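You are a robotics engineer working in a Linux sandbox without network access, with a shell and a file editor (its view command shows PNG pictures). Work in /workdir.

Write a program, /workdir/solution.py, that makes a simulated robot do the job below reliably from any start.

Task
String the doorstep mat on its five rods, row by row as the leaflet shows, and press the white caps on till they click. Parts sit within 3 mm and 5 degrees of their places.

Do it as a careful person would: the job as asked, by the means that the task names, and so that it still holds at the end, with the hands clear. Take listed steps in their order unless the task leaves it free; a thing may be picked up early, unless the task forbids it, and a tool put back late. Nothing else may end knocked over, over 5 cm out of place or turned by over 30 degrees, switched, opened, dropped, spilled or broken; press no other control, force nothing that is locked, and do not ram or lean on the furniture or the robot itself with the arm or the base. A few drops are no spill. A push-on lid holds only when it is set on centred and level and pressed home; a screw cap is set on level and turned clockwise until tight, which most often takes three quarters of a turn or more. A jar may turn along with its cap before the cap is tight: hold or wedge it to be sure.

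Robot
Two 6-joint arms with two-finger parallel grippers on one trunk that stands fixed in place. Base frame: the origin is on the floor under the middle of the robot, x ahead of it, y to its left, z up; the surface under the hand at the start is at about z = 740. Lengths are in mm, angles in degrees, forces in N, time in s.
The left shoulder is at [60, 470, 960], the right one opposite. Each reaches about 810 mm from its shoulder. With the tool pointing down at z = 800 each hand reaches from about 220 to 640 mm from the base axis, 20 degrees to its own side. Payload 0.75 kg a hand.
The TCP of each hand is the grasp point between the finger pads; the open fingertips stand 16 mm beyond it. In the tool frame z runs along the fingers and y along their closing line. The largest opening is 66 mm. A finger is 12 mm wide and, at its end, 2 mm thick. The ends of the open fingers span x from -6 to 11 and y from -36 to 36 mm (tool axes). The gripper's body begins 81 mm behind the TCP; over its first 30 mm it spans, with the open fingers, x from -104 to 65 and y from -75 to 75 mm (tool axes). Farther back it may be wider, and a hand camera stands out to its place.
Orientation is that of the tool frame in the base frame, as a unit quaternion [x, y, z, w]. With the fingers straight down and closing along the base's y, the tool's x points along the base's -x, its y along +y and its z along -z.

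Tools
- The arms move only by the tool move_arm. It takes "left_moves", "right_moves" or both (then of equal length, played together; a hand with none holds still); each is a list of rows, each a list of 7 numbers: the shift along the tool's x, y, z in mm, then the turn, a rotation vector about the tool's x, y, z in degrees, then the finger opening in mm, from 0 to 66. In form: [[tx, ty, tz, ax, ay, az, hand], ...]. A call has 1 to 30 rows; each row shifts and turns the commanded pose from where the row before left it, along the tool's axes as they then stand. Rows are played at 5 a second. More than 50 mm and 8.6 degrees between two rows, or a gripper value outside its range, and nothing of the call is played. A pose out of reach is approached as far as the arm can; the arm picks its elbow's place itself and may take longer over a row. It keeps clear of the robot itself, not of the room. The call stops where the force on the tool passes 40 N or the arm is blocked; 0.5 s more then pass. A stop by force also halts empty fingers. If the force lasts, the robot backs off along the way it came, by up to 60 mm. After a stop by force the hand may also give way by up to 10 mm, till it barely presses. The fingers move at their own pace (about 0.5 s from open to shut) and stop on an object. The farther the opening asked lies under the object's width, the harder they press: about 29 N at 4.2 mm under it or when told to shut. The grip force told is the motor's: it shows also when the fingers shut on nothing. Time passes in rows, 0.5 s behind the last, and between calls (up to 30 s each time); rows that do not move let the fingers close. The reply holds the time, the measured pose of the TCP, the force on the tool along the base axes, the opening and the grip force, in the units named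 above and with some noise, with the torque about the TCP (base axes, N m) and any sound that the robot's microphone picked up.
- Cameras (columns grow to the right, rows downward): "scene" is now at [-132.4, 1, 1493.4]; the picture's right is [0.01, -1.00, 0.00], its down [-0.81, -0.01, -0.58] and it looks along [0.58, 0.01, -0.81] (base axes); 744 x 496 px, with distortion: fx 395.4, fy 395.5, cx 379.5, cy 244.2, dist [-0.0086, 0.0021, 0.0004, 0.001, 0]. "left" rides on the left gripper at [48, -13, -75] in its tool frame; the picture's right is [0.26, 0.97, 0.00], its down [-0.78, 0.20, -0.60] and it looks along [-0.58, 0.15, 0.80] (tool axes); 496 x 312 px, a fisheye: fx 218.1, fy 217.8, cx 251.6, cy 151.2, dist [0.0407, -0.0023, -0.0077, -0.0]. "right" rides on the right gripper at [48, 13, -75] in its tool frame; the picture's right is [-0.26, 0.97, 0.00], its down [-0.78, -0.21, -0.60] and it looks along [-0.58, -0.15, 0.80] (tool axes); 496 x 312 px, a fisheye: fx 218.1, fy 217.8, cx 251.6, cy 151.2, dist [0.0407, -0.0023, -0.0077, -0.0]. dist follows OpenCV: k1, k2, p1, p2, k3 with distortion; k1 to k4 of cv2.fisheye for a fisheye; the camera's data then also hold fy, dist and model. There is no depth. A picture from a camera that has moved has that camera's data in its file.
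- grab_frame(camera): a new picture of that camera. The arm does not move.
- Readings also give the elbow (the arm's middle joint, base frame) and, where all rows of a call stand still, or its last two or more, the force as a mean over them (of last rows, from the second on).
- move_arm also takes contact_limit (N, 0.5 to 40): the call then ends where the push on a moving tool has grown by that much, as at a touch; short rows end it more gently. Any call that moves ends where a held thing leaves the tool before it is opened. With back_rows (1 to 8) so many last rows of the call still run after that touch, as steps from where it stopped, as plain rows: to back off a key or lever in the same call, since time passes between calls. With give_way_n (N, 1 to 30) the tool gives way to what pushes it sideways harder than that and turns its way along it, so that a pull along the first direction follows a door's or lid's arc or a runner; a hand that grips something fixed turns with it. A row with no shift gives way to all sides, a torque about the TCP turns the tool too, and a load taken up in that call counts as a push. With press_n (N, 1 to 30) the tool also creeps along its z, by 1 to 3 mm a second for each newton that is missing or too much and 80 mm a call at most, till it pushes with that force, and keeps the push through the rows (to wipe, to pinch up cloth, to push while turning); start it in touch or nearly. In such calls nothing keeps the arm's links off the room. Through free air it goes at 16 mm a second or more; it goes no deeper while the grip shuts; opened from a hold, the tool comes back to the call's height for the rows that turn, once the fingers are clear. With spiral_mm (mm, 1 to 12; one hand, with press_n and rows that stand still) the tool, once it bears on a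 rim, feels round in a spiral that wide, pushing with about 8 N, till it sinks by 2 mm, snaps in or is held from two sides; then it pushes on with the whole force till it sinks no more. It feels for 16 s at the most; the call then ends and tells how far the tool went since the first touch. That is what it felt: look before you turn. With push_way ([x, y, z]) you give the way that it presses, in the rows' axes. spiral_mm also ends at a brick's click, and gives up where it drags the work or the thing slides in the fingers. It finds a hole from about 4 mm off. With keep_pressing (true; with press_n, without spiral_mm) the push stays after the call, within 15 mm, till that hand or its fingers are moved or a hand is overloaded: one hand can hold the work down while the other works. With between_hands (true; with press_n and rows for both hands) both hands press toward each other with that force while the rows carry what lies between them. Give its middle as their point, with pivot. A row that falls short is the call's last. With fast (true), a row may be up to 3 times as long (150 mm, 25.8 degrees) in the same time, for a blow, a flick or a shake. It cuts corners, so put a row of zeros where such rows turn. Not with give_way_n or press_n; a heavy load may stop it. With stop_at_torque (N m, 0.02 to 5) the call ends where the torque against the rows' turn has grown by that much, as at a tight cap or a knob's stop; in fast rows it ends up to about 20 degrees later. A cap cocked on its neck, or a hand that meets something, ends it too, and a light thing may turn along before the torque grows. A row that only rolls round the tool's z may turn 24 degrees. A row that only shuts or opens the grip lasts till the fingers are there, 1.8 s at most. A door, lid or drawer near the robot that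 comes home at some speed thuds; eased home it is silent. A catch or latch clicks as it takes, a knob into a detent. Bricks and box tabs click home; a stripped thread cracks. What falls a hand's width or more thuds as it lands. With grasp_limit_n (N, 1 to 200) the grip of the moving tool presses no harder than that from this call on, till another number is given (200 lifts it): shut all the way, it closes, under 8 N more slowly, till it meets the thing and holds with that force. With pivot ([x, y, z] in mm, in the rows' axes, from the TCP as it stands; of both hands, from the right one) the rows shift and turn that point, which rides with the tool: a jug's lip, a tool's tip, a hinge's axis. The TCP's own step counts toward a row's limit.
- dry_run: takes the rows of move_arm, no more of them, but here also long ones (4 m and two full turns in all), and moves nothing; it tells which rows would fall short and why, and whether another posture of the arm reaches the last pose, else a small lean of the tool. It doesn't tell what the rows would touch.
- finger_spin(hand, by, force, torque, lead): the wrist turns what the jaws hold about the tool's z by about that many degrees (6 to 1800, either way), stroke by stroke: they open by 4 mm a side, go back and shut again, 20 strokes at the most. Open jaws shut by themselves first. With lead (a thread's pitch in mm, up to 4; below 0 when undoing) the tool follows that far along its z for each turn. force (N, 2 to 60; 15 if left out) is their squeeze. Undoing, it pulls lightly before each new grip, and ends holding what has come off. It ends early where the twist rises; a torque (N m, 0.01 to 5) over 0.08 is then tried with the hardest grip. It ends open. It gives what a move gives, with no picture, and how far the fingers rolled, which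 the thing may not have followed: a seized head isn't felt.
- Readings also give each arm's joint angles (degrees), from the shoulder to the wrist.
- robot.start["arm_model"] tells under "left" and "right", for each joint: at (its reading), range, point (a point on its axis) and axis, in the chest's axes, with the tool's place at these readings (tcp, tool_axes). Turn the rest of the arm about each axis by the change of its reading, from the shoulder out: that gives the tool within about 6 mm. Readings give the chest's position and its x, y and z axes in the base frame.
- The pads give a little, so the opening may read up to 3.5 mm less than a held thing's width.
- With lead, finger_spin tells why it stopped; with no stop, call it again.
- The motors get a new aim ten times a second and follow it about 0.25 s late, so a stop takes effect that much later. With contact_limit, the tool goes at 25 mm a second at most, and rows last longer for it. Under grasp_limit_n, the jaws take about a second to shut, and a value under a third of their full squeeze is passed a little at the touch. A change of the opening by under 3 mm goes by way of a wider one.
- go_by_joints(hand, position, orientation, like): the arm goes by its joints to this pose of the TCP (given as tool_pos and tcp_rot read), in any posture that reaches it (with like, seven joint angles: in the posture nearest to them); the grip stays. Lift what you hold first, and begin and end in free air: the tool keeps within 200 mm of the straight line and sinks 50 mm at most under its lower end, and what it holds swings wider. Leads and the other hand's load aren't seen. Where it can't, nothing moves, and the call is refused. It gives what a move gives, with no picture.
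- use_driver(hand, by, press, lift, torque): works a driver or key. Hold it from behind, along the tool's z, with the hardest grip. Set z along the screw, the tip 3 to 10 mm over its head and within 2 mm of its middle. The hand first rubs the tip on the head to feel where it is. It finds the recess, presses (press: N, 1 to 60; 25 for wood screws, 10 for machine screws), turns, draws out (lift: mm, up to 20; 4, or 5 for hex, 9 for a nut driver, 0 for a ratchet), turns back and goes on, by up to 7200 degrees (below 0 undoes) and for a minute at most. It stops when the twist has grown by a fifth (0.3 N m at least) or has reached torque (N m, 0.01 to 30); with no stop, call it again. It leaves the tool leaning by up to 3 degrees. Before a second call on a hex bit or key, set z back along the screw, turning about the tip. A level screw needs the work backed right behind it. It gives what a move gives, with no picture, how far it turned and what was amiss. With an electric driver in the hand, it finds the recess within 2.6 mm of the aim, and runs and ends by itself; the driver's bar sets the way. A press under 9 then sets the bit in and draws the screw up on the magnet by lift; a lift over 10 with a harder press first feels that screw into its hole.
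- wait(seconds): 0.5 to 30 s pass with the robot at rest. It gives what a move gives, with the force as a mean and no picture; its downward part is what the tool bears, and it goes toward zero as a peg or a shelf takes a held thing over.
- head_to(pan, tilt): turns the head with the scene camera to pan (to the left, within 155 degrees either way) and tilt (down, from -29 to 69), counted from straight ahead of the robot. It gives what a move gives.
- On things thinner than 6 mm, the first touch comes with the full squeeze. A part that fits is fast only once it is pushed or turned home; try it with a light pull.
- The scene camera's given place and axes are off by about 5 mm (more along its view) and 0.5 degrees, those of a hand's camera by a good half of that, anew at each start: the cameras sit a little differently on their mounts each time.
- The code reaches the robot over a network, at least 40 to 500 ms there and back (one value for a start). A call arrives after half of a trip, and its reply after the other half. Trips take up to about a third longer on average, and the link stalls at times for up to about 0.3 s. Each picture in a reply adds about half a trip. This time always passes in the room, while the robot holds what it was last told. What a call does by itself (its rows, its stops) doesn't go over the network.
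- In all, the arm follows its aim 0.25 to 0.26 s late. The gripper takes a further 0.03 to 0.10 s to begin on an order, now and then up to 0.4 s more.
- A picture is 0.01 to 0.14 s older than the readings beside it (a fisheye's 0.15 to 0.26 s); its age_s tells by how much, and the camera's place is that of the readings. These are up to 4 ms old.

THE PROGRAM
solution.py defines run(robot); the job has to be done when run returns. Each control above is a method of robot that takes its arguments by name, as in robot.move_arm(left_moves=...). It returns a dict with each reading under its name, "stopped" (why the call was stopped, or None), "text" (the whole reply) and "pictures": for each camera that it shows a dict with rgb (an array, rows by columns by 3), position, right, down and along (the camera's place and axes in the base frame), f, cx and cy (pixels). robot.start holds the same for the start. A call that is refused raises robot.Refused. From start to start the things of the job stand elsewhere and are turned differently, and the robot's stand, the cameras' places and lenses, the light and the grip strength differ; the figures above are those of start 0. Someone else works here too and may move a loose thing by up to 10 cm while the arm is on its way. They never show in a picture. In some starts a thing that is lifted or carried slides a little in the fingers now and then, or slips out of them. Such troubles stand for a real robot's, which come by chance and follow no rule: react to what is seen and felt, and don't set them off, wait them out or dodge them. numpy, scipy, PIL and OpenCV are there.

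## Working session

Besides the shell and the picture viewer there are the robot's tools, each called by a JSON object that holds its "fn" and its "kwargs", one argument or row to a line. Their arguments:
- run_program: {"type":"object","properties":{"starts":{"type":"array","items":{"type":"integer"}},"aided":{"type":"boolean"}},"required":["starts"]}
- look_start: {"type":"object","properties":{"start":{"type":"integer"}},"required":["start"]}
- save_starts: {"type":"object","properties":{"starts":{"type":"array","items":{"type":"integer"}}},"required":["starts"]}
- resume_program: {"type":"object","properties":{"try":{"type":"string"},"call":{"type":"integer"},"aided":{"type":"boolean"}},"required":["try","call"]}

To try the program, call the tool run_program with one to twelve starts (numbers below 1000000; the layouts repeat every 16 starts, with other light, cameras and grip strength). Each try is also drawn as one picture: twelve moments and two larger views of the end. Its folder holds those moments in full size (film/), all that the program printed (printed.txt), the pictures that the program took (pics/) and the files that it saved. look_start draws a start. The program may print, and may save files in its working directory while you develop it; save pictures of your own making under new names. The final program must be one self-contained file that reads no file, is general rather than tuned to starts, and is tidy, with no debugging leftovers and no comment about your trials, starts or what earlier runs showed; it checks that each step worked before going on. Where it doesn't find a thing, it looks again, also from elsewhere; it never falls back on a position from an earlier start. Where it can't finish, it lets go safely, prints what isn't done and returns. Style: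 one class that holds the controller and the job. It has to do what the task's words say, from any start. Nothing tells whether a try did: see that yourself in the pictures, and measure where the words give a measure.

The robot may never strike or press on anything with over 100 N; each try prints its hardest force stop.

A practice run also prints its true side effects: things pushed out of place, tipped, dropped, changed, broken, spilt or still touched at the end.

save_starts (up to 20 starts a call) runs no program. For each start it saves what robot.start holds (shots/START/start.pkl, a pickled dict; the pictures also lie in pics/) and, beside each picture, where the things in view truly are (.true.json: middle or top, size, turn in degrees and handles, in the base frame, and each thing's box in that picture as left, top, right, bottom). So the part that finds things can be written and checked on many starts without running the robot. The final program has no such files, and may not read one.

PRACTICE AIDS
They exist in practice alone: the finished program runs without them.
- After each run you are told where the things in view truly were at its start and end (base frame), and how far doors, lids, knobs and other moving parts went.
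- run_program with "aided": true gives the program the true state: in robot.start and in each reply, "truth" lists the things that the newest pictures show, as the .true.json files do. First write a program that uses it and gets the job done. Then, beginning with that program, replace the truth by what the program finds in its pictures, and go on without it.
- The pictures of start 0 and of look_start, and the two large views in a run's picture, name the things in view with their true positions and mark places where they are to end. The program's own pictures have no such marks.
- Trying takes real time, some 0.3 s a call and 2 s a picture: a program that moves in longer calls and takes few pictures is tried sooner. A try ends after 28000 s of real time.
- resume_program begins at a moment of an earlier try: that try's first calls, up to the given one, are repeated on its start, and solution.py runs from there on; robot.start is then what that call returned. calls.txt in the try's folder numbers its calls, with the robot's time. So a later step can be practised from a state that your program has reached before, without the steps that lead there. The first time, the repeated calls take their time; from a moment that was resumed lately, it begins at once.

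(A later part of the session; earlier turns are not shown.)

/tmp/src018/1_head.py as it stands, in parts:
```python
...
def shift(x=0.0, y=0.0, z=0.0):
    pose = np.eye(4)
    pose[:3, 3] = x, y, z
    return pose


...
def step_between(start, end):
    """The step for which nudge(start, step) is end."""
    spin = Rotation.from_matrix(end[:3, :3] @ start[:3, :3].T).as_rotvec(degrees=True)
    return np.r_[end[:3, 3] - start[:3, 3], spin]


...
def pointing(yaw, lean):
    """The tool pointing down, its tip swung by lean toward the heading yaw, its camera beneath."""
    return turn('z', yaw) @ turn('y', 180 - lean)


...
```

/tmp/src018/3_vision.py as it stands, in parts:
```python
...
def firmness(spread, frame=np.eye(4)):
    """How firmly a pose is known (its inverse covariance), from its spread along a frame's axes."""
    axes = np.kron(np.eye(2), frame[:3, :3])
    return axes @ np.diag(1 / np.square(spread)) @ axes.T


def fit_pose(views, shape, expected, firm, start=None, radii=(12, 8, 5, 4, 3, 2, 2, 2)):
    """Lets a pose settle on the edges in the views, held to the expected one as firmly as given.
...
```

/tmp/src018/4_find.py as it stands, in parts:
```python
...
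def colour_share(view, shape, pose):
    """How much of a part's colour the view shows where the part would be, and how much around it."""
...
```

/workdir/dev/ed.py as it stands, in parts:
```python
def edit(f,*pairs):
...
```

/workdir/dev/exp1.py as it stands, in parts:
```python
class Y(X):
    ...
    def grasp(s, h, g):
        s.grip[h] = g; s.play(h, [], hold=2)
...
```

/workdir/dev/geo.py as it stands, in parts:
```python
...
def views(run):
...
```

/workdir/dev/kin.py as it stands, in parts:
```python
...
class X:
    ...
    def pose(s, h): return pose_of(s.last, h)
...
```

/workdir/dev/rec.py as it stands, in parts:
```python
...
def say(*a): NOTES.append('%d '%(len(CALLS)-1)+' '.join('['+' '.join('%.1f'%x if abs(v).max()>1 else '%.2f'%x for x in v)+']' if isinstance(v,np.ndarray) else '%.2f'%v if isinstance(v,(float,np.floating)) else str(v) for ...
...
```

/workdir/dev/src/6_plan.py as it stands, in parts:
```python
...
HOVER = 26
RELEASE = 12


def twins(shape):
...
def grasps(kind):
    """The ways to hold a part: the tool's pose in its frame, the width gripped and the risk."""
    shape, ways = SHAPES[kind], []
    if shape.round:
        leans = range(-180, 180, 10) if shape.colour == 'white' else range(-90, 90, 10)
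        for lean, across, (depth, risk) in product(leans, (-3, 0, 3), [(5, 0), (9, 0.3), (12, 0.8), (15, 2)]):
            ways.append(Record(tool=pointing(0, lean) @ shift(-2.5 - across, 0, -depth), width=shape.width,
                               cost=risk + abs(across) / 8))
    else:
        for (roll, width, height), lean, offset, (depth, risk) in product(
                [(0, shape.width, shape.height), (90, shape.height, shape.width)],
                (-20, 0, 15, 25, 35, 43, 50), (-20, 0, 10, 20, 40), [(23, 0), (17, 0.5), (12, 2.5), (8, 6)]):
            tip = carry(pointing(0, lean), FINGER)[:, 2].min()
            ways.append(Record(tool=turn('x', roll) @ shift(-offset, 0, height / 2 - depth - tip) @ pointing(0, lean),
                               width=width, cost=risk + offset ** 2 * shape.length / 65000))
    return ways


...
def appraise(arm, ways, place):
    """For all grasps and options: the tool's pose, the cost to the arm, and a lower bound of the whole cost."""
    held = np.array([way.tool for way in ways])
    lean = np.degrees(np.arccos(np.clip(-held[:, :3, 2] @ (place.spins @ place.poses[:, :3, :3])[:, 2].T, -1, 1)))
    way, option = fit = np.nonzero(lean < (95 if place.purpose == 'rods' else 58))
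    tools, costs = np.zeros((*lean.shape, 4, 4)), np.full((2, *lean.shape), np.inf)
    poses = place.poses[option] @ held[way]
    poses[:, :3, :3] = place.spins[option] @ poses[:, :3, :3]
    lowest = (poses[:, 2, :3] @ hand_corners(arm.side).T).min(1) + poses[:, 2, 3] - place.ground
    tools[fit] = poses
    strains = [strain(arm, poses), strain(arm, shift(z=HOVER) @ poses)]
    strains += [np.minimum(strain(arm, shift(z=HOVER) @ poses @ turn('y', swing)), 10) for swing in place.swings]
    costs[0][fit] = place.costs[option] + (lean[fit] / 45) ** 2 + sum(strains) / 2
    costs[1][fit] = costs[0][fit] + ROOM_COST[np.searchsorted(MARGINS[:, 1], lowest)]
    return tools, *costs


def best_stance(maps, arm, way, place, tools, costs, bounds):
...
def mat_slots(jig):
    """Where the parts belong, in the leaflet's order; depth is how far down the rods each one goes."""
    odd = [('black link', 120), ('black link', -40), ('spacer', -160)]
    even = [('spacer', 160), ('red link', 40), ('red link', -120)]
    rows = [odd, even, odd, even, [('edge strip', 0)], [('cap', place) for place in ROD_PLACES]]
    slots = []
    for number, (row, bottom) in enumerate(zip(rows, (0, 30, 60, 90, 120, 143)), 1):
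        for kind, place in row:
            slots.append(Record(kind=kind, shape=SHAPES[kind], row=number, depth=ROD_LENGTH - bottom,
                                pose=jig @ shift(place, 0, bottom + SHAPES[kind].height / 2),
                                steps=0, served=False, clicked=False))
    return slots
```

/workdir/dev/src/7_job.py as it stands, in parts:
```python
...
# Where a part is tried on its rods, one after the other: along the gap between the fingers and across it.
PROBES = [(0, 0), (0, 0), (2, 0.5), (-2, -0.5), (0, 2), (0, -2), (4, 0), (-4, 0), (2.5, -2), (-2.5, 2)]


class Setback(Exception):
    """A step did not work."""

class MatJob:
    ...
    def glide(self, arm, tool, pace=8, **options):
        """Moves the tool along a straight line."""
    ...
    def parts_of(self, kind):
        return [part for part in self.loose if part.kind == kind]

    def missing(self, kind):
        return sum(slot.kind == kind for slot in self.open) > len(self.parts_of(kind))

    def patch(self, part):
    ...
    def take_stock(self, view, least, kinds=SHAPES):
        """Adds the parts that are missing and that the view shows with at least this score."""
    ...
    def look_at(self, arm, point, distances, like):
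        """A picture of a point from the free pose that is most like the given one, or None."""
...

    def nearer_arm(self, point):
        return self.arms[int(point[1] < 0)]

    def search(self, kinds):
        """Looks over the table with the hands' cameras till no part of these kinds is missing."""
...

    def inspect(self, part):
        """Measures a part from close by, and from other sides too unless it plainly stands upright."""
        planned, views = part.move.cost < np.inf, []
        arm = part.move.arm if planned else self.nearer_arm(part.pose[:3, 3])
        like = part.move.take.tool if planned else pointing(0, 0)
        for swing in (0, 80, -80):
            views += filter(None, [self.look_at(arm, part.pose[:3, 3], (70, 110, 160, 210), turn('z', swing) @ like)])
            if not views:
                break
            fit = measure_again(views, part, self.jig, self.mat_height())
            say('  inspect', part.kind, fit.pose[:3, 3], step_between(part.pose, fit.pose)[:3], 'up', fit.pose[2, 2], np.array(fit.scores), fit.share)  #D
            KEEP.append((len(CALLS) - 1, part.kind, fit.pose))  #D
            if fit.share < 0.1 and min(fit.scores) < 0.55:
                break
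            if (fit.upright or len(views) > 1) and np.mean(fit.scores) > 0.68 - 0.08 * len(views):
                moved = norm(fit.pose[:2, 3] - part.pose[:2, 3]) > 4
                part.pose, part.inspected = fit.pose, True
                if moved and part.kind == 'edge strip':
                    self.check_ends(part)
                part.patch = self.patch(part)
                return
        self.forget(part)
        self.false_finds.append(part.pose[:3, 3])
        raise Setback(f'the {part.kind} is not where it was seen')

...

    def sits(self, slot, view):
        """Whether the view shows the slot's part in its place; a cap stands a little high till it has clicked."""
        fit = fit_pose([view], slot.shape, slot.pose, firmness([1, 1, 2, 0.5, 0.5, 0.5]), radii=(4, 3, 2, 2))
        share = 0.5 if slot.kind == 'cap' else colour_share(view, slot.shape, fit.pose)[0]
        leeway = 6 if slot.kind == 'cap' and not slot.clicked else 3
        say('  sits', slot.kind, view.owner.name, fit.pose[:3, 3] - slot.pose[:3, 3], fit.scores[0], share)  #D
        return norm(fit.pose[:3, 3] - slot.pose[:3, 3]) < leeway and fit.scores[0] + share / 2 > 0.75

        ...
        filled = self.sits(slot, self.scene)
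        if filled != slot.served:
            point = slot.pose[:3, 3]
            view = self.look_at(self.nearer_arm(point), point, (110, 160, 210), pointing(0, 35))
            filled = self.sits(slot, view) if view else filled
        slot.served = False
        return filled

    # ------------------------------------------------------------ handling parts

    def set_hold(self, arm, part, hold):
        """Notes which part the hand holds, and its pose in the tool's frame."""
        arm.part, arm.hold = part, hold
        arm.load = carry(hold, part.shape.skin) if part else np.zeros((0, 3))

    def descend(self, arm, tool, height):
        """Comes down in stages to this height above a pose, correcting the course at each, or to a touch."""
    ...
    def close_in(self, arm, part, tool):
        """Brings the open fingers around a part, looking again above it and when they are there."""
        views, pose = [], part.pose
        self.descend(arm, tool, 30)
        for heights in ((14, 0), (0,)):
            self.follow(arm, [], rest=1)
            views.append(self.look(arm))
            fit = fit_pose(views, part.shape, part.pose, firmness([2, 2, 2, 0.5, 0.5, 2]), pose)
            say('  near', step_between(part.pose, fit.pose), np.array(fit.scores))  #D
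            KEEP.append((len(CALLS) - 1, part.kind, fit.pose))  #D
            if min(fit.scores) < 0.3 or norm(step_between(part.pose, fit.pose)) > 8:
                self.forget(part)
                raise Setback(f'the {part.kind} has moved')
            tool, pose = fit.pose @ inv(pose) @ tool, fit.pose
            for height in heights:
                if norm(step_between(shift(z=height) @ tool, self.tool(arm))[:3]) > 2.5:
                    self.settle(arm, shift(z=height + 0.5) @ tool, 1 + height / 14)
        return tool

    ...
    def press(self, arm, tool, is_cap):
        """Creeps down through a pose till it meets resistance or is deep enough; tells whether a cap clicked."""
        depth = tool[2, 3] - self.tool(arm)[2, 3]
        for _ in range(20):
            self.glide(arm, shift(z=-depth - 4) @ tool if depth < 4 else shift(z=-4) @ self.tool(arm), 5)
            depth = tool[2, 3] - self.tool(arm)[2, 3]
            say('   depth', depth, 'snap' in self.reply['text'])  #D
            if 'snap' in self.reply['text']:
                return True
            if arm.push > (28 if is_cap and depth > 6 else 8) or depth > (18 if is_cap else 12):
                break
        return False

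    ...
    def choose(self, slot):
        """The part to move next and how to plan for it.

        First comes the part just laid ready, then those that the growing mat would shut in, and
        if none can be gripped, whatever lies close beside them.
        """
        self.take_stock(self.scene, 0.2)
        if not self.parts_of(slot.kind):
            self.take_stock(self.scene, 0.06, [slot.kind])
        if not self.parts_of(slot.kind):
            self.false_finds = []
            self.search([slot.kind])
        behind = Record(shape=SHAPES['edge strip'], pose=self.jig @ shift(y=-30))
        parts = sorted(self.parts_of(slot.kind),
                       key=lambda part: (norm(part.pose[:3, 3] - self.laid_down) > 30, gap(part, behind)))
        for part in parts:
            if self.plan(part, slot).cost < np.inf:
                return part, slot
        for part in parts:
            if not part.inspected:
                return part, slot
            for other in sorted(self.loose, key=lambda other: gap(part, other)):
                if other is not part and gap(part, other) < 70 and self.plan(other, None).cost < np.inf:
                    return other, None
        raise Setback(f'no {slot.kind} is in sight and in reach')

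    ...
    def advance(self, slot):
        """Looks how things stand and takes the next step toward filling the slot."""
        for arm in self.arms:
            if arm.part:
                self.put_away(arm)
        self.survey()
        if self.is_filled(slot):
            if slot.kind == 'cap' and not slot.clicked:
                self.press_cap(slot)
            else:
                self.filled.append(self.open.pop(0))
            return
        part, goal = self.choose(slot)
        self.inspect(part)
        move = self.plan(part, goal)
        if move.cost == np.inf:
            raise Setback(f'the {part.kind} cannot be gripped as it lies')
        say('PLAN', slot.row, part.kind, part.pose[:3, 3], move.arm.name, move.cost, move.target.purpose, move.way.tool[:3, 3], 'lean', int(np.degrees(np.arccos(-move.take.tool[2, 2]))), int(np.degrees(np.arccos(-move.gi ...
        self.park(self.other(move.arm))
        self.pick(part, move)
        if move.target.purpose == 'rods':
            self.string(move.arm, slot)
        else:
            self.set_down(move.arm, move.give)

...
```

```bash
cd /workdir/dev; cat src/4_find.py src/5_space.py; cat rec.py exp6.py; cat t2.py tplan.py summ.py
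```

```text
# ---------------------------------------------------------------- finding parts by their colours

CELL = 2.5
PLAN_LEVEL = 763.0


def ramp(values, zero, one):
    return np.clip((values - zero) / (one - zero), 0, 1)


def level_grid(xs, ys, z):
    return np.stack(np.meshgrid(xs, ys, [z]), axis=-1)[:, :, 0].astype(float)


def wood_tint(views, points):
    """The logarithm of the colour that a camera gives to these points of the wooden board."""
    colours = [sample(view.smooth, project(view, points))[visible(view, points, 5)] for view in views]
    logs = np.log(np.vstack(colours) + 4)
    return np.median(logs - logs.mean(1, keepdims=True), axis=0)


def colour_maps(image, tint, window):
    """How well each pixel fits each colour; dark and light are judged within a window."""
    red, green, blue = np.moveaxis(np.log(image + 4) - np.float32(tint), -1, 0)
    light = (red + green + blue) / 3
    light -= cv2.medianBlur((light * 44).astype(np.uint8), window) / 44
    warm, lime = red - green, green - blue
    grey = ramp(lime, -0.08, -0.2) * ramp(warm, 0.1, 0) * ramp(warm, -0.45, -0.35)
    return {'red': ramp(warm - np.maximum(lime, 0) / 2, 0.25, 0.45),
            'yellow': ramp(lime, 0.12, 0.3) * ramp(abs(warm - lime / 10), 0.3, 0.2) * ramp(light + 2 * lime, 0, 0.3),
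            'green': ramp(warm, -0.4, -0.5),
            'black': np.maximum(grey * ramp(light, -0.05, -0.3), ramp(light, -0.7, -1.2) * ramp(abs(warm), 0.45, 0.3)),
            'white': grey * ramp(light, 0, 0.2),
            'grey': grey}


def stencil(shape, yaw):
    """Weights that reward a part's colour on its footprint and punish it all around."""
    half = int((shape.length / 2 + 26) / CELL)
    cells = np.arange(-half, half + 1) * CELL
    local = carry(turn('z', -yaw), level_grid(cells, cells, 0))[..., :2]
    local[..., 0] = np.maximum(abs(local[..., 0]) - (shape.length - shape.width) / 2, 0)
    beyond = norm(local, axis=-1) - shape.width / 2
    inner, outer = ramp(beyond, 1, -5), ramp(abs(beyond - 16), 9, 3)
    return (inner / inner.sum() - outer / outer.sum()).astype(np.float32)


def colour_peaks(plan, grid, shape, count):
    """The likeliest upright poses of a part in a plan view of its colour, with their scores."""
    yaws = [0] if shape.round else np.arange(0, 180, 1000 / shape.length)
    scores = np.array([cv2.filter2D(plan, -1, stencil(shape, yaw),
                                    borderType=cv2.BORDER_CONSTANT) for yaw in yaws])
    best = scores.max(0)
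    peaks = np.argwhere((best == ndimage.maximum_filter(best, 9)) & (best > 0.2))
    peaks = sorted(map(tuple, peaks), key=lambda peak: -best[peak])[:count]
    return [(best[peak], shift(*grid[peak]) @ turn('z', yaws[scores[:, peak[0], peak[1]].argmax()]))
            for peak in peaks]


def find_jig(view):
    """The jig's pose: of the green bars in the view, the one with the leaflet standing behind it."""
    grid = level_grid(np.arange(300, 900, CELL), np.arange(-600, 600, CELL), JIG_TOP - 4)
    plan = colour_maps(sample(view.smooth, project(view, grid)), view.owner.tint, 41)['green']
    grey = colour_maps(view.smooth, view.owner.tint, 41)['grey']
    paper = level_grid(np.arange(-200, 201, 10), [-108], -16)
    best = Record(score=0.3, pose=None)
    for score, pose in colour_peaks(plan * visible(view, grid), grid, SHAPES['edge strip'], 6):
        pose = shift(z=4) @ pose
        on_paper, before_paper = (sample(grey, project(view, carry(pose, paper + ahead * Y))).mean() for ahead in (0, 45))
        if score * (on_paper - before_paper / 2) > best.score:
            best = Record(score=score * (on_paper - before_paper / 2), pose=pose)
    return None if best.pose is None else fit_pose([view], JIG, best.pose, firmness([5, 5, 0.1, 0.1, 0.1, 3])).pose


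def spine(part):
    """Points along the middle of a part."""
    half = (part.shape.length - part.shape.width) / 2
    return carry(part.pose, np.outer(np.linspace(-half, half, 1 + int(half / 4)), X))


def core(part):
    """Points throughout a part, short of its surface."""
    return (spine(part)[:, None] + np.array(box(*[(-6, 0, 6)] * 3)) @ part.pose[:3, :3].T).reshape(-1, 3)


def gap(part, other):
    """The clear distance between two parts, seen from above."""
    apart = norm(spine(part)[:, None, :2] - spine(other)[:, :2], axis=-1).min()
    return apart - (part.shape.width + other.shape.width) / 2


def heading(direction):
    return np.degrees(np.arctan2(direction[1], direction[0]))


def colour_share(view, shape, pose):
    """How much of a part's colour the view shows where the part would be, and how much around it."""
    if view.colours is None:
        view.colours = colour_maps(view.smooth, view.owner.tint, 199 if view.on_hand else 61)
    plan = view.colours['grey' if shape.colour == 'white' else shape.colour]
    inner = core(Record(shape=shape, pose=pose))
    outer = shape.skin[::3] * (1 + 14 / np.ptp(shape.corners, axis=0))
    outer = carry(pose, outer[~screened(shape, carry(inv(pose), view.eye), outer, 2)])
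    shares = []
    for points in (inner, outer):
        points = points[visible(view, points, 4)]
        shares.append(sample(plan, project(view, points)[None]).mean() if len(points) else 0.0)
    return shares


def hole_fit(view, shape, pose):
    """From -1 to 1, how well the end that a cap turns to the view shows a hole or none, as it should."""
    facing = unit(carry(inv(pose), view.eye))[2]
    points = carry(pose, np.array([ring(2 * r, 2 * r, r, np.sign(facing) * shape.height / 2) for r in (1, 2.2, 6.3)]))
    if abs(facing) < 0.35 or not visible(view, points).all():
        return 0
    light = np.log(sample(view.smooth, project(view, points))[..., 0] + 4)
    return np.sign(facing) * (1 - 2 * ramp(np.percentile(light[2], 30) - light[:2].min(), 0.05, 0.17))


def measure_loose(views, shape, places, jig, effort=0):
    """The pose of a part that lies near one of these places; with more effort, less usual poses are tried."""
    def settled(start, level):
        depths = inset(BOARD, jig, carry(start, shape.corners))
        start = rested(shape, start, jig, 9 if level else 2)
        level = level and (depths.min() > 3 or depths.max() < -3)
        fit = fit_pose(views, shape, start, firmness([8, 8, 0.7, 0.5, 0.5, 12] if level else [8, 8, 1.5, 12, 12, 12]))
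        fit.share, around = np.mean([colour_share(view, shape, fit.pose) for view in views], axis=0)
        fit.upright = level and fit.pose[2, 2] > 0.99
        unsupported = max(hover(shape, fit.pose, jig, -4), -hover(shape, fit.pose, jig, 4))
        fit.merit = fit.evidence + 15 * (fit.share - around) - np.clip(unsupported, 1, 6)
        fit.merit += 2 * level + fit.upright / 2
        if shape.colour == 'white':
            fit.merit += 1.5 * sum(hole_fit(view, shape, pose) for view, pose in zip(views, fit.seen))
        return fit

    stances = [np.eye(4)]
    if not shape.round:
        stances = [shift(slide) @ turn('x', roll) for slide in ((0, -12, 12) if effort else [0]) for roll in (0, 90)]
    elif effort:
        stances += [turn('z', yaw) @ turn('x', 90) for yaw in range(0, 360, 30)]
        stances += [turn('x', 180)] * (shape.colour == 'white')
    fits = [settled(place @ stance, True) for place in places for stance in stances]
    random = np.random.default_rng(0)
    for _ in range(2 * effort):
        fits = sorted(fits, key=lambda fit: -fit.merit)[:3]
        if fits[0].upright and min(fits[0].scores) > 0.62:
            break
        for fit, size in product(fits[:], (0.3, 0.3, 0.5, 0.5, 1, 1, 1, 1)):
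            step = size * random.normal(size=6) * ([4, 4, 4, 40, 40, 0] if shape.round else [10, 6, 6, 25, 8, 8])
            fits.append(settled(fit.pose @ nudge(np.eye(4), step), False))
        place = shift(*fits[0].pose[:3, 3]) @ turn('z', heading(fits[0].pose[:3, 0]))
        fits += [settled(shift(*random.normal(size=2) * (3 if shape.round else 9)) @ place @ stance, True)
                 for stance in 3 * stances[:2] + stances]
    return max(fits, key=lambda fit: fit.merit)


def likely_places(view, jig, shape, grid, mat_height, count):
    """Where on a level grid the view shows a part's colour in its shape, with a score for each place."""
    plan = colour_maps(sample(view.smooth, project(view, grid)), view.owner.tint, 41)[shape.colour]
    clear = visible(view, grid, 3) & (unit(view.eye - grid)[..., 2] > 0.4)
    clear &= inset(TABLE, jig, grid) > (-10 if shape.colour in ('white', 'yellow') else 8)
    for body in (LEAFLET, solid(box((-176, 176), (-14, 14), (-16, mat_height + 2)))):
        clear &= ~screened(body, carry(inv(jig), view.eye), carry(inv(jig), grid), 2)
    return colour_peaks(plan * clear, grid, shape, count)


def find_parts(view, jig, kinds, mat_height):
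    """The loose parts of these kinds that a view shows, each with a score; some may overlap."""
    corners = carry(jig, np.array(box(*TABLE.T, [0])))
    grid = level_grid(*(np.arange(corners[:, i].min() - 20, corners[:, i].max(), CELL) for i in (0, 1)), PLAN_LEVEL)
    found = []
    for kind in kinds:
        for score, place in likely_places(view, jig, SHAPES[kind], grid, mat_height, 12):
            fit = measure_loose([view], SHAPES[kind], [place], jig)
            found.append(Record(kind=kind, shape=SHAPES[kind], pose=fit.pose, score=score * fit.scores[0] ** 2))
    return found


def measure_again(views, part, jig, mat_height):
    """The pose of a part that was seen before, from views at close range."""
    x, y = part.pose[:2, 3]
    span = np.arange(-70 - part.shape.length / 2, 70 + part.shape.length / 2, CELL)
    places = [shift(x, y) @ turn('z', heading(part.pose[:3, 0]))]
    for view in views:
        peaks = likely_places(view, jig, part.shape, level_grid(x + span, y + span, PLAN_LEVEL), mat_height, 3)
        places += [place for _, place in peaks if norm(place[:2, 3] - (x, y)) < (18 if part.shape.round else 40)]
    return measure_loose(views, part.shape, places, jig, len(views))


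def rough_errors(arm, views, parts):
    """The arm's errors, roughly: those that put the parts on their own colours in all its views."""
    free = np.r_[np.arange(6), 12, 13, 14]
    tests = []
    for view in views:
        maps = colour_maps(view.smooth, arm.tint, 99)
        for colour in ('red', 'yellow', 'green', 'black'):
            points = np.vstack([spine(part)[::3] for part in parts if part.shape.colour == colour] + [view.eye + Z])
            points = points[visible(view, points, 8) & (norm(points - view.eye, axis=1) < 450)]
            if len(points):
                plan = cv2.GaussianBlur(maps[colour], (0, 0), 5) - cv2.GaussianBlur(maps[colour], (0, 0), 20)
                pixels, motion = project(view, points), []
                for change in np.eye(len(arm.error))[free]:
                    moved = Record(**vars(view))
                    moved.pose = true_camera(view, arm.error + change)
                    moved.eye = moved.pose[:3, 3]
                    motion.append(project(moved, points) - pixels)
                tests.append((plan * (3 if colour == 'yellow' else 1), pixels, np.array(motion)))
    random = np.random.default_rng(0)
    guesses = random.normal(size=(20000, len(free))) * arm.spread[free]
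    for _ in range(12):
        scores = sum(sample(plan, pixels + np.tensordot(guesses, motion, 1)).sum(1) for plan, pixels, motion in tests)
        scores -= 0.1 * ((guesses / arm.spread[free]) ** 2).sum(1)
        best = guesses[np.argsort(-scores)[:100]]
        guesses = random.choice(best, 3000) + random.multivariate_normal(np.zeros(len(free)), np.cov(best.T) / 2, 3000)
    error = arm.error.copy()
    error[free] += best.mean(0)
    return error


def measure_gripped(view, shape, hold, *more_views):
    """The pose of a part between the view's fingers, where it may have sunk or swung from the given hold."""
    pinch = view.tool @ shift(2, 0, 8) @ turn('y', heading(-view.tool[2, [2, 0]]))
    expected = view.tool @ hold

    def slide_of(pose):
        return step_between(np.eye(4), inv(pinch) @ pose @ inv(expected) @ pinch)

    def settled(pose, aside, down, swing, spread=3):
        start = pinch @ shift(aside, 0, down) @ turn('y', swing) @ inv(pinch) @ pose
        between = pinch @ nudge(np.eye(4), slide_of(start) * [1, 0, 1, 0, 1, 0]) @ inv(pinch) @ expected
        at_pinch = np.eye(6)
        at_pinch[:3, 3:] = np.radians(np.cross(np.eye(3), pinch[:3, 3] - start[:3, 3])).T
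        firm = firmness([0.8 if shape.round else spread, 0.7, spread, 0.7, 2 * spread, 0.7], pinch)
        fit = fit_pose([view, *more_views], shape, between, at_pinch.T @ firm @ at_pinch, start)
        slide = slide_of(fit.pose)
        fit.merit = fit.evidence - np.log1p(norm(slide) ** 2 / 9) / 2 - min(abs(slide[0]), 5) * shape.round
        return fit

    def improved(best):
        sight = carry(inv(pinch), view.eye)[[0, 2]]
        for _ in range(4):
            fits = [settled(best.pose, *near * unit(sight), swing) for near, swing in product((-4, 0, 4), (-5, 0, 5))]
            if max(fit.merit for fit in fits) < best.merit + 0.5:
                break
            best = max(fits, key=lambda fit: fit.merit)
        return best

    first = settled(expected, 0, 0, 0, 1.5)
    if first.scores[0] > 0.55 and norm(slide_of(first.pose)) < 2:
        return first
    fits = [improved(first)]
    if fits[0].scores[0] < 0.68:
        far = [settled(expected, *slide) for slide in product((-6, 0, 6), (-6, 0, 6, 13), range(-32, 33, 8))]
        fits += [improved(fit) for fit in sorted(far, key=lambda fit: -fit.merit)[:3]]
    return max(fits, key=lambda fit: fit.merit + 0.5 * (fit is fits[0]))
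# ---------------------------------------------------------------- room to move

# The left hand behind its fingers: slide, motor, wrist, top block, camera stalk and camera.
HAND_BODIES = [box((-18, 18), (-76, 76), (-98, -73)) + box((-33, 31), (-30, 30), [-98]),
               box((-39, 14), (-21, 21), (-134, -86)),
               np.vstack([ring(86, 86, 43, -134), ring(76, 76, 38, -215)]),
               box((-109, -39), (-26, 26), (-137, -113)) + box([-101], (-26, 26), [-96]),
               box((18, 46), (-18, -6), (-91, -82)),
               box((43, 63), (-23, -5), [-81]) + box([53], (-23, -5), (-91, -71))]
FOREARM_BODIES = [box((-26, 26), (-48, 48), (-100, 20)), box((-24, 24), (-35, 35), (-300, -100))]
HAND, FOREARM = (np.vstack([skin(body) for body in bodies]) for bodies in (HAND_BODIES, FOREARM_BODIES))
FINGER = skin(fingers(0)[0].corners, 5)

# Grades of room: how far the hand stays beside and above everything else.
MARGINS = np.array([(0, 1), (2, 1.5), (4, 2), (6, 3), (10, 4), (18, 22)])
SNUG, FREE = 3, len(MARGINS)
MAP_CORNER, MAP_CELL, MAP_SIZE = np.array([-200, -1000]), 2, np.array([650, 1000])


def height_maps(jig, parts):
    """The heights of all that is on and around the table, grown by each of the margins."""
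    fixtures = [box(*BOARD.T, [BOARD_TOP - JIG_TOP]), RAILS.corners, JIG.rim]
    fixtures += [ring(5, 5, 2.5, ROD_LENGTH) + place * X for place in ROD_PLACES]
    fixtures += [box((-212, 212), (-101 - 133 * up, 133 * up - 367), [271 * up - 22]) for up in np.linspace(0, 1, 35)]
    blocks = [carry(jig, np.array(fixture)) for fixture in fixtures]
    blocks += [carry(part.pose, part.shape.corners) for part in parts]
    blocks += [np.array(box((-200, 182), (-650, 650), [840]))]
    blocks += [ring(170, 170, 85, 1000) + [60, 470 * side, 0] for side in (1, -1)]
    heights = np.full(MAP_SIZE[::-1], TABLE_TOP, np.float32)
    for block in sorted(blocks, key=lambda block: block[:, 2].max()):
        outline = cv2.convexHull(np.rint((block[:, :2] - MAP_CORNER) * 16 / MAP_CELL).astype(np.int32))
        cv2.fillConvexPoly(heights, outline, float(block[:, 2].max()), shift=4)
    discs = [cv2.getStructuringElement(cv2.MORPH_ELLIPSE, (int(2 * beside / MAP_CELL) + 1,) * 2) for beside, _ in MARGINS]
    return np.array([cv2.dilate(heights, disc).ravel() + float(above) for disc, (_, above) in zip(discs, MARGINS)])


@lru_cache(maxsize=None)
def hand_points(side, opening):
    finger = FINGER + opening / 2 * Y
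    return np.vstack([HAND * [1, side, 1], finger, finger * [1, -1, 1]])


@lru_cache(maxsize=None)
def hand_corners(side):
    points = hand_points(side, 36)
    return points[ConvexHull(points).vertices]


def headroom(maps, arm, joints, opening, load=np.zeros((0, 3))):
    """How far the arm and its load could sink from here without losing each grade of room."""
    frames = arm_frames(arm, joints, arm.error)
    points = np.vstack([carry(frames[3], FOREARM), carry(frames[5], hand_points(arm.side, round(opening))),
                        carry(frames[5], load)])
    column, row = (np.clip((points[:, i] - MAP_CORNER[i]) / MAP_CELL + 0.5, 0, MAP_SIZE[i] - 1).astype(int) for i in (0, 1))
    return (points[:, 2] - maps.take(row * MAP_SIZE[0] + column, axis=1)).min(1)


def find_path(maps, arm, end):
    """Joint readings that lead the arm and its load up, across through free air and down to the end, or None."""
    def room(joints):
        return (headroom(maps, arm, joints, arm.opening or arm.width, arm.load) > -3).sum()

    def free(start, stop, grade):
        count = 4 + int(abs(stop - start) @ [1.2, 1.2, 0.9, 0.4, 0.4, 0.3])
        return all(room(start + (stop - start) * (i * 0.618 % 1)) >= grade for i in range(1, count))

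    lifts = np.array([[0, -back, fold, 0, 0, 0] for back, fold in
                      [(2, 0), (5, 0), (10, 2), (16, 4), (23, 8), (20, 20), (32, 12), (36, 28), (46, 20)]])
    ups, downs = ([lift for lift in lifts if room(joints + lift) == FREE and free(joints, joints + lift, room(joints) - 1)]
                  for joints in (arm.joints, end))
    for up, down in sorted(product(ups, downs), key=lambda pair: np.abs(pair).sum()):
        path = np.clip([arm.joints + up, end + down, end], *JOINT_RANGE)
        if free(*path[:2], FREE):
            return path
    return None



import pickle, time, traceback
NOTES=[]; KEEP=[]; CALLS=[]; MOVES=[]
def OFFSET(job,attempt): return (0,0,0)
def say(*a): NOTES.append('%d '%(len(CALLS)-1)+' '.join('['+' '.join('%.1f'%x if abs(v).max()>1 else '%.2f'%x for x in v)+']' if isinstance(v,np.ndarray) else '%.2f'%v if isinstance(v,(float,np.floating)) else str(v) for v in a))
class Rec:
    def __init__(s,r): s.r=r; s.start=r.start; s.Refused=r.Refused; s.log=CALLS; CALLS.append(('start',{},s.thin(r.start)))
    def thin(s,r):
        r=dict(r); r['pictures']={c:{k:v for k,v in p.items() if k!='rgb'} for c,p in r.get('pictures',{}).items()}; return r
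    def __getattr__(s,n):
        def f(**k):
            r=getattr(s.r,n)(**k); s.log.append((n,k,s.thin(r))); return r
        return f
    def save(s): pickle.dump(s.log,open('log.pkl','wb')); open('log.txt','w').write('\n'.join(NOTES)+'\n')
def MAIN(job): job.run()
def run(robot):
    robot=Rec(robot); job=MatJob(robot)
    try: MAIN(job)
    except Exception: say(traceback.format_exc()); print(traceback.format_exc()[-120:])
    finally:
        robot.save()
        pickle.dump(dict(owners={o.name:dict(error=o.error,tint=getattr(o,'tint',None)) for o in job.arms+[job.head]},jig=job.jig,keep=KEEP,moves=MOVES),open('state.pkl','wb'))
        print('filled',len(job.filled),'setbacks',sum('SETBACK' in n for n in NOTES),'cpu %.0f'%time.process_time())
def MAIN(job):
    pick,feed=job.pick,job.feed; rng=np.random.default_rng(int(abs(job.arms[0].joints).sum()*1000))
    def pick2(part,move):
        pick(part,move); slot=job.open[0]; arm=move.arm
        if not hasattr(slot,'dropped'):
            slot.dropped=True
            if slot.row in (3,4): return
            job.glide(arm,shift(z=rng.uniform(0,20))@job.tool(arm)); say('INJECT drop',part.kind)
            job.set_hold(arm,None,None); job.set_fingers(arm,arm.width+7); raise Setback('injected')
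    def feed2(arm,tool,slot):
        if slot.kind=='cap' and len(job.open) in (5,3,1) and not hasattr(slot,'left'):
            slot.left=True
            for i in range(14):
                d=tool[2,3]-job.tool(arm)[2,3]
                if arm.push>6.5 or d>8.5: break
                job.glide(arm,shift(z=-d-3)@tool,5)
            say('INJECT unclicked',d)
            if d>5: job.release(arm); raise Setback('injected')
        return feed(arm,tool,slot)
    job.pick,job.feed=pick2,feed2
    job.run()
from tplan import *
for s in (5,7):
  for dx in (-3,-1.5,0,1.5,3):
    arms=[Record(name=n,side=g,shoulder=shift(60,470*g,960),error=NO_ERROR) for n,g in (('left',1),('right',-1))]
    jig,P=layout(s); slot=mat_slots(jig)[0]
    p=sorted([p for p in P if p.kind==slot.kind],key=lambda p:gap(p,Record(shape=SHAPES['edge strip'],pose=jig@shift(y=-30))))[0]
    p.pose=shift(dx)@p.pose; m=plan_move(arms,jig,p,slot,[u for u in P if u is not p])
    print(s,dx,p.pose[:2,3],desc(m) if m.cost<np.inf else 'FAIL',*((m.take.tool[:3,1],m.take.opening,m.way.cost) if m.cost<np.inf else ()))
from lib import *
import time
from multiprocessing import Pool
JIGS={4:(606,33),6:(556,183),7:(556,83),9:(556,33),12:(556,33),14:(506,-17)}
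def layout(s):
    jig=shift(*JIGS.get(s,(556,-17)),779)@turn('z',90); P=[]
    for t in shot_truth(s):
        if t['name'] in KIND:
            k=KIND[t['name']]; P.append(Record(kind=k,shape=SHAPES[k],pose=shift(*t['centre'])@turn('z',t['yaw'])@turn('x',t['tilt']*(t['tilt']>25))))
    return jig,P
def desc(m):
    lean=lambda T:np.degrees(np.arccos(-T[2,2]))
    return '%s%.0f(l%.0f/%.0f s%.0f q%.0f%s)'%(m.arm.name[0].upper(),m.cost,lean(m.take.tool),lean(m.give.tool),-m.way.tool[0,3],solve_joints(m.arm,m.give.tool)[2],' f%.0f'%(m.target.depth-m.give.depth) if m.target.purpose=='rods' else ' @%d,%d'%tuple(m.give.pose[:2,3]))
def one(s):
    arms=[Record(name=n,side=g,shoulder=shift(60,470*g,960),error=NO_ERROR) for n,g in (('left',1),('right',-1))]
    jig,P=layout(s); done=[]; o='%d: '%s; t=time.time()
    for slot in mat_slots(jig):
        C=sorted([p for p in P if p.kind==slot.kind],key=lambda p:gap(p,Record(shape=SHAPES['edge strip'],pose=jig@shift(y=-30))))
        if not C: break
        p=C[0]; o+=' '+slot.kind[0]+':'
        for i in range(3):
            m=plan_move(arms,jig,p,slot,[u for u in P if u is not p]+done)
            if m.cost==np.inf: o+='FAIL%s'%p.pose[:2,3]; break
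            o+=desc(m)
            if m.target.purpose=='rods': break
            p.pose=m.target.poses[0]
        P=[u for u in P if u is not p]; done.append(slot)
    return o+' t%.0f'%(time.time()-t)
if __name__=='__main__':
    for o in Pool(2).imap(one,map(int,sys.argv[1:])): print(o,flush=True)
import sys,glob,pickle,re
for d in sorted(glob.glob('/workdir/runs/'+sys.argv[1])):
    L=open(d+'/log.txt').read().splitlines(); log=pickle.load(open(d+'/log.pkl','rb'))
    print('==',d.split('/')[-1],'thuds',[i for i,c in enumerate(log) if 'thud' in c[2].get('text','')])
    pr=[];cur=None
    for l in L:
        w=l.split()
        if len(w)<2: continue
        if w[1]=='PLAN': cur=[w[3][0]+('' if ' rods ' in l else '>'),0]; pr.append(cur)
        if w[1]=='probe': cur[1]+=1
        if w[1] in('SETBACK','STOP') or 'Error' in l: print('  ',l[:170])
    print('  ',' '.join(a+(str(n) if n!=1 and '>' not in a else '') for a,n in pr))
```

```bash
cd /workdir/dev; cp -r src /tmp/src019; export OMP_NUM_THREADS=1; cat > /tmp/e1.py <<'EOF'
from ed import edit
edit('7_job.py',
'''        return sum(slot.kind == kind for slot in self.open) > len(self.parts_of(kind))
''','''        """How many parts of a kind are still needed but not known."""
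        return max(0, sum(slot.kind == kind for slot in self.open) - len(self.parts_of(kind)))
''',
'''        self.take_stock(self.scene, 0.2)
        if not self.parts_of(slot.kind):
            self.take_stock(self.scene, 0.06, [slot.kind])
        if not self.parts_of(slot.kind):
            self.false_finds = []
            self.search([slot.kind])
        behind =''','''        behind =''',
'''    def inspect(self, part):
''','''    def restock(self, slot):
        """Looks for parts that have gone missing, the harder the more the slot needs them."""
        self.take_stock(self.scene, 0.2)
        if self.missing(slot.kind) > slot.unfound:
            self.search([slot.kind])
            slot.unfound = self.missing(slot.kind)
        if not self.parts_of(slot.kind):
            self.take_stock(self.scene, 0.06, [slot.kind])
        if not self.parts_of(slot.kind):
            self.false_finds = []
            self.search([slot.kind])

    def inspect(self, part):
''',
'''        part, goal = self.choose(slot)
''','''        self.restock(slot)
        part, goal = self.choose(slot)
''',
'''        for _ in range(20):
            self.glide(arm, shift(z=-depth - 4)''','''        for _ in range(30):
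            self.glide(arm, shift(z=-depth - 4)''',
'''            if (fit.upright or len(views) > 1) and np.mean(fit.scores) > 0.68 - 0.08 * len(views):
''','''            colour_bonus = (fit.share - 0.6) * (len(views) - 1) / 8 if part.shape.round else 0
            if (fit.upright or len(views) > 1) and np.mean(fit.scores) + colour_bonus > 0.68 - 0.08 * len(views):
''',
'''            if min(fit.scores) < 0.3 or norm(step_between(part.pose, fit.pose)) > 8:
''','''            share = colour_share(views[0], part.shape, fit.pose)[0]
            say('  near share', share)  #D
            if min(fit.scores) + share / 4 < 0.4 or norm(step_between(part.pose, fit.pose)) > 8:
''',
('    def sits(self, slot, view):','    # ------------------------------------------------------------ handling parts'),
'''    def presence(self, slot, view):
        """How plainly the view shows the slot's part in its place; a cap stands a little high till it has clicked."""
        fit = fit_pose([view], slot.shape, slot.pose, firmness([1, 1, 2, 0.5, 0.5, 0.5]), radii=(4, 3, 2, 2))
        share = 0.5 if slot.kind == 'cap' else colour_share(view, slot.shape, fit.pose)[0]
        leeway = 6 if slot.kind == 'cap' and not slot.clicked else 3
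        say('  sits', slot.kind, view.owner.name, fit.pose[:3, 3] - slot.pose[:3, 3], fit.scores[0], share)  #D
        return fit.scores[0] + share / 2 if norm(fit.pose[:3, 3] - slot.pose[:3, 3]) < leeway else 0

    def is_filled(self, slot):
        """Whether the slot's part is in place; a hand looks too if the head sees what was not expected."""
        presence = self.presence(slot, self.scene)
        if (presence > PRESENT) != slot.served:
            point = slot.pose[:3, 3]
            view = self.look_at(self.nearer_arm(point), point, (110, 160, 210), pointing(0, 35))
            if view:
                from_close = self.presence(slot, view)
                presence = from_close if slot.served else (presence + from_close) / 2
        slot.served = False
        return presence > PRESENT

''',
'''(2.5, -2), (-2.5, 2)]
''','''(2.5, -2), (-2.5, 2)]

# How plainly a part has to show on its rods to count as strung.
PRESENT = 0.72
''',
'''    def nearer_arm(self, point):
''','''    def nearer_arm(self, point):
        """The arm on the point's side of the robot."""
''')
edit('6_plan.py',
'''the tool's pose in its frame, the width gripped and the risk."""''','''the tool's pose in its frame, the width and depth gripped, and the risk."""''',
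'''                               cost=risk + abs(across) / 8))''','''                               bite=np.inf, cost=risk + abs(across) / 8))''',
'''width=width, cost=risk + offset''','''width=width, bite=depth, cost=risk + offset''',
'''    costs[0][fit] = place.costs[option] + (lean[fit] / 45) ** 2 + sum(strains) / 2
''','''    costs[0][fit] = place.costs[option] + (lean[fit] / 45) ** 2 + sum(strains) / 2
    if place.purpose == 'pick':
        steepest = np.array([2 * (grasp.bite - LEAST_BITE) / grasp.width for grasp in ways])
        costs[0][fit] += np.where(abs(poses[:, 2, 1]) > steepest[way], np.inf, 0)
''',
'''RELEASE = 12
''','''RELEASE = 12
LEAST_BITE = 6
''',
'steps=0, served=False','steps=0, unfound=0, served=False')
EOF
PYTHONPATH=. python /tmp/e1.py; python build.py; cat lib.py; python t2.py
```

```text
1628 lines
import glob,json,pickle,sys,os
for f in sorted(glob.glob('/workdir/dev/src/*.py')): exec(compile(open(f).read(),f,'exec'))
sys.path.insert(0,'/workdir/dev')
from mont import mont
np.set_printoptions(precision=2,suppress=True,linewidth=170)
SHORT={'black mat link':'black','red mat link':'red','round spacer':'spacer','long edge strip':'strip','rod cap':'cap'}
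def shot_truth(s):
    seen={}
    for f in glob.glob('/workdir/shots/%d/pics/*.true.json'%s):
        d=json.load(open(f)); d=d if isinstance(d,list) else d.get('things',d)
        for t in d: seen[(t['name'],tuple(t['centre']))]=t
    return list(seen.values())
def load(run):
    """log of a run with the pictures put back"""
    d=glob.glob('/workdir/runs/%s'%run)[0]; L=pickle.load(open(d+'/log.pkl','rb'))
    files={c:sorted(glob.glob(d+'/pics/*_%s.png'%c),key=lambda f:int(os.path.basename(f).split('_')[0])) for c in ('scene','left','right')}
    for l in L:
        for c,p in l[2].get('pictures',{}).items():
            if files[c]:
                p['file']=files[c].pop(0)
                if 'rgb' not in p: p['rgb']=cv2.imread(p['file'])[...,::-1].copy()
    return L
def truth_of(L):
    seen={}
    for l in L:
        for t in l[2].get('truth',[]): seen[(t['name'],tuple(np.round(np.array(t['centre'])/4)))]=t
    return list(seen.values())
D9=['009_start%d'%s for s in (33,35,36,37,38,39,41,42,43,45,46,47)]
KIND={'black mat link':'black link','red mat link':'red link','round spacer':'spacer','long edge strip':'edge strip','rod cap':'cap'}
def tool_of(r,n): T=shift(*r[n+'_tool_pos']); T[:3,:3]=Rotation.from_quat(r[n+'_tcp_rot']).as_matrix(); return T
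def views_of(L):
    O={n:Record(name=n,side=g,shoulder=shift(60,470*g,960),signs=np.array([-g,1,1,-g,1,-g]),error=NO_ERROR,spread=ARM_SPREAD) for n,g in (('left',1),('right',-1))}
    for n,a in O.items(): a.mount=inv(tool_of(L[0][2],n))@camera_pose(L[0][2]['pictures'][n])
    arms=list(O.values()); O['scene']=Record(name='scene',error=np.zeros(6),spread=HEAD_SPREAD); V=[]
    for i,l in enumerate(L):
        r=l[2]
        if 'left_tool_pos' in r:
            for a in arms: a.joints=sharpen(a,np.delete(r[a.name+'_joint angles'],2)*a.signs,tool_of(r,a.name)); a.width=r[a.name+'_grip_width']
        if l[0]=='grab_frame': c=l[1]['camera']; V.append(make_view(r['pictures'][c],O[c])); V[-1].call=i
    return O,V
def true_parts(L):
    P=[]
    for t in truth_of(L):
        if t['name'] in KIND:
            k=KIND[t['name']]; T=shift(*t['centre'])@turn('z',t['yaw'])@turn('x',90*(t['tilt']>60))
            P.append(Record(kind=k,shape=SHAPES[k],pose=T,tilt=t['tilt']))
    return P
def draw(v,things,s=2,crop=None):
    im=cv2.resize(v.rgb[...,::-1],None,fx=s,fy=s,interpolation=cv2.INTER_CUBIC)
    for t in things:
        p,_=model_edges(t.shape,carry(inv(t.pose),v.eye)); p=carry(t.pose,p); uv=(project(v,p[visible(v,p)])+.5)*s-.5
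        for u in uv: cv2.circle(im,tuple(np.int32(u*16)),12,(255,255,0),-1,cv2.LINE_AA,4)
    if crop is not None: im=cv2.getRectSubPix(im,crop[1],tuple(map(float,(project(v,crop[0])*s).round())))
    return im[::-1,::-1].copy() if v.on_hand else im
def calibrated(r):
    L=load(r); O,V=views_of(L); A,jig,S,M=pickle.load(open('/workdir/dev/cal_%s.p'%r,'rb'))
    for n in O: O[n].error=A[n]['error']; O[n].tint=A[n]['tint']
    for v in V: place_view(v)
    return L,O,V,Record(kind='jig',shape=JIG,pose=jig),[Record(kind=k,shape=SHAPES[k],pose=p) for k,p in S],M
def state(r):
    d=glob.glob('/workdir/runs/%s'%r)[0]; L=load(r); S=pickle.load(open(d+'/state.pkl','rb'))
    O={n:Record(name=n,side=g,shoulder=shift(60,470*g,960),signs=np.array([-g,1,1,-g,1,-g]),spread=ARM_SPREAD) for n,g in (('left',1),('right',-1))}
    for n,a in O.items(): a.mount=inv(tool_of(L[0][2],n))@camera_pose(L[0][2]['pictures'][n])
    O['scene']=Record(name='scene',spread=HEAD_SPREAD)
    for n in O: vars(O[n]).update(S['owners'][n])
    def view(i):
        c=L[i][1]['camera']; a=O[c]
        if c!='scene':
            r=[l[2] for l in L[:i] if 'left_tool_pos' in l[2]][-1]
            a.joints=sharpen(a,np.delete(r[c+'_joint angles'],2)*a.signs,tool_of(r,c)); a.width=r[c+'_grip_width']
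        return make_view(L[i][2]['pictures'][c],a)
    return Record(L=L,O=O,jig=S['jig'],keep=S['keep'],view=view)
5 -3 [605.  82.] L32(l43/43 s40 q58 f0) [1.   0.09 0.  ] 31.2 8.60923076923077
5 -1.5 [606.5  82. ] L33(l43/43 s40 q58 f0) [1.   0.09 0.  ] 31.2 8.60923076923077
5 0 [608.  82.] L33(l43/43 s40 q58 f0) [ 1.   -0.    0.09] 31.2 8.60923076923077
5 1.5 [609.5  82. ] L26(l43/43 s40 q58 f0) [1.   0.09 0.  ] 35.2 8.60923076923077
5 3 [611.  82.] L22(l50/50 s40 q63 f0) [1.   0.09 0.  ] 35.2 8.60923076923077
7 -3 [614. 119.] L30(l43/43 s20 q68 f0) [1.   0.09 0.  ] 35.2 6.6523076923076925
7 -1.5 [615.5 119. ] L21(l43/43 s20 q68 f0) [1.   0.09 0.  ] 35.2 6.6523076923076925
7 0 [617. 119.] L22(l35/35 s40 q66 f0) [ 0.98  0.17 -0.09] 47.2 8.60923076923077
7 1.5 [618.5 119. ] L21(l35/35 s40 q66 f0) [1.   0.09 0.  ] 35.2 8.60923076923077
7 3 [620. 119.] L18(l35/35 s40 q66 f0) [ 0.98  0.17 -0.09] 47.2 8.60923076923077
```

```bash
cd /workdir/dev; grep -n '' src/*.py | grep -v '#D$' | awk -F: '{l=$0; sub(/^[^:]*:[^:]*:/,"",l); if (length(l)>118) print}' 
```

```text
src/2_shapes.py:55:    'cap': part_shape('white', [ring(2 * r, 2 * r, r, z) for z, r in [(9, 8.6), (4.5, 10), (-7.5, 10), (-9, 9.3)]], [0]),
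src/4_find.py:33:            'black': np.maximum(grey * ramp(light, -0.05, -0.3), ramp(light, -0.7, -1.2) * ramp(abs(warm), 0.45, 0.3)),
src/4_find.py:70:        on_paper, before_paper = (sample(grey, project(view, carry(pose, paper + ahead * Y))).mean() for ahead in (0, 45))
src/4_find.py:216:        guesses = random.choice(best, 3000) + random.multivariate_normal(np.zeros(len(free)), np.cov(best.T) / 2, 3000)
src/5_space.py:33:    discs = [cv2.getStructuringElement(cv2.MORPH_ELLIPSE, (int(2 * beside / MAP_CELL) + 1,) * 2) for beside, _ in MARGINS]
src/5_space.py:54:    column, row = (np.clip((points[:, i] - MAP_CORNER[i]) / MAP_CELL + 0.5, 0, MAP_SIZE[i] - 1).astype(int) for i in (0, 1))
src/5_space.py:69:    ups, downs = ([lift for lift in lifts if room(joints + lift) == FREE and free(joints, joints + lift, room(joints) - 1)]
src/6_plan.py:57:    options = [(shift(z=3) @ rested(shape, pose @ turn('x', tilt), jig), np.zeros(3), abs(tilt) / 5) for tilt in tilts]
src/6_plan.py:105:                best = Record(cost=cost, tool=tools[option], pose=place.poses[option], opening=way.width + spare, depth=depth)
src/6_plan.py:122:                best = Record(cost=way.cost + take.cost + give.cost, arm=arm, way=way, take=take, give=give, target=target)
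src/6_plan.py:173:    moves = [best_move(arms, grasps(part.kind), pick_site(part), rest_site(part.shape, spot.pose, jig), before, after, 10)
src/7_job.py:32:        self.arms = [Record(name=name, side=side, shoulder=shift(60, 470 * side, 960), error=NO_ERROR, spread=ARM_SPREAD,
src/7_job.py:119:        rise = np.clip(3 - headroom(self.maps(), arm, solve_joints(arm, tool), arm.opening or arm.width, arm.load)[-1], 0, 250)
src/7_job.py:174:        marks = [part for part in self.loose if inset(BOARD, self.jig, spine(part)).min() > 15 and part.pose[2, 2] > 0.9]
src/7_job.py:176:            part.expected = rested(part.shape, shift(*part.pose[:3, 3]) @ turn('z', heading(part.pose[:3, 0])), self.jig)
src/7_job.py:209:            if part.score > least and self.missing(part.kind) and all(gap(part, other) > -8 for other in self.loose + self.filled):
src/7_job.py:410:            stance = self.stance(arm, Record(tool=inv(arm.hold), width=arm.width), rod_site(slot, SNUG - 1), self.maps())
src/7_job.py:463:        return abs(pose[2, 2]) > 0.98 and any(abs(miss[:, :2]).max() < 5 and -25 < miss[:, 2].max() < -6 for miss in misses)
src/7_job.py:469:            tool = shift(*carry(turn('z', heading(np.cross(Z, stance.tool[:3, 1] + stance.tool[:3, 0] / 10))), np.r_[probe, 0])) @ stance.tool
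src/7_job.py:523:        part.move = plan_move(self.arms, self.jig, part, slot, others) if slot else plan_removal(self.arms, self.jig, part, others)
```

```bash
cd /workdir/dev; cat > unused.py <<'EOF'
import ast,re,collections,glob
src=''.join(l for f in sorted(glob.glob('/workdir/dev/src/*.py')) for l in open(f) if not l.rstrip().endswith('#D'))
t=ast.parse(src)
loads=collections.Counter(n.id for n in ast.walk(t) if isinstance(n,ast.Name) and isinstance(n.ctx,ast.Load))
attrs=collections.Counter(n.attr for n in ast.walk(t) if isinstance(n,ast.Attribute) and isinstance(n.ctx,ast.Load))
for n in ast.walk(t):
    if isinstance(n,(ast.FunctionDef,ast.ClassDef)) and not loads[n.name] and not attrs[n.name]: print('unused def',n.name)
    if isinstance(n,(ast.Import,ast.ImportFrom)):
        for a in n.names:
            if not loads[a.asname or a.name]: print('unused import',a.name)
    if isinstance(n,ast.Attribute) and isinstance(n.ctx,ast.Store) and not attrs[n.attr]: print('unused attr',n.attr)
    if isinstance(n,ast.Call) and getattr(n.func,'id','')=='Record':
        for k in n.keywords:
            if k.arg and not attrs[k.arg]: print('unused field',k.arg)
    if isinstance(n,ast.FunctionDef):
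        l=set(m.id for m in ast.walk(n) if isinstance(m,ast.Name) and isinstance(m.ctx,ast.Load))
        for v in [m.id for m in ast.walk(n) if isinstance(m,ast.Name) and isinstance(m.ctx,ast.Store)]+[a.arg for a in n.args.args]:
            if v not in l and v!='_': print('unused local',n.name,v)
        if not ast.get_docstring(n): print('   nodoc',n.name,n.end_lineno-n.lineno)
for n in t.body:
    if isinstance(n,ast.Assign):
        for m in ast.walk(n):
            if isinstance(m,ast.Name) and isinstance(m.ctx,ast.Store) and not loads[m.id]: print('unused global',m.id)
import builtins
defined=set(dir(builtins))|{n.id for n in ast.walk(t) if isinstance(n,ast.Name) and isinstance(n.ctx,ast.Store)}|{n.arg for n in ast.walk(t) if isinstance(n,ast.arg)}|{n.name for n in ast.walk(t) if isinstance(n,(ast.FunctionDef,ast.ClassDef,ast.ExceptHandler))}|{a.asname or a.name for n in ast.walk(t) if isinstance(n,(ast.Import,ast.ImportFrom)) for a in n.names}
print('undefined',set(loads)-defined)
EOF
python unused.py | tr '\n' ';'
```

```text
   nodoc shift 3;   nodoc carry 1;   nodoc unit 1;   nodoc joint_errors 3;   nodoc arm_frames 1;   nodoc box 1;   nodoc bar_shape 2;   nodoc rested 1;   nodoc camera_pose 4;   nodoc true_camera 3;   nodoc project 11;   nodoc ramp 1;   nodoc level_grid 1;   nodoc heading 1;   nodoc hand_points 2;   nodoc hand_corners 2;   nodoc run 1;   nodoc settled 12;   nodoc slide_of 1;   nodoc settled 9;   nodoc improved 7;   nodoc room 1;   nodoc free 2;   nodoc bounds 1;unused def __init__;   nodoc __init__ 12;unused local tool self;   nodoc tool 1;   nodoc maps 1;   nodoc lift 5;unused local station self;   nodoc station 1;   nodoc look 1;   nodoc locate_jig 8;   nodoc parts_of 1;   nodoc forget 1;   nodoc mat_height 1;   nodoc park 2;unused local presence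 self;unused local set_hold self;   nodoc pick 13;   nodoc set_down 7;   nodoc other 1;   nodoc run 8;undefined set();
```

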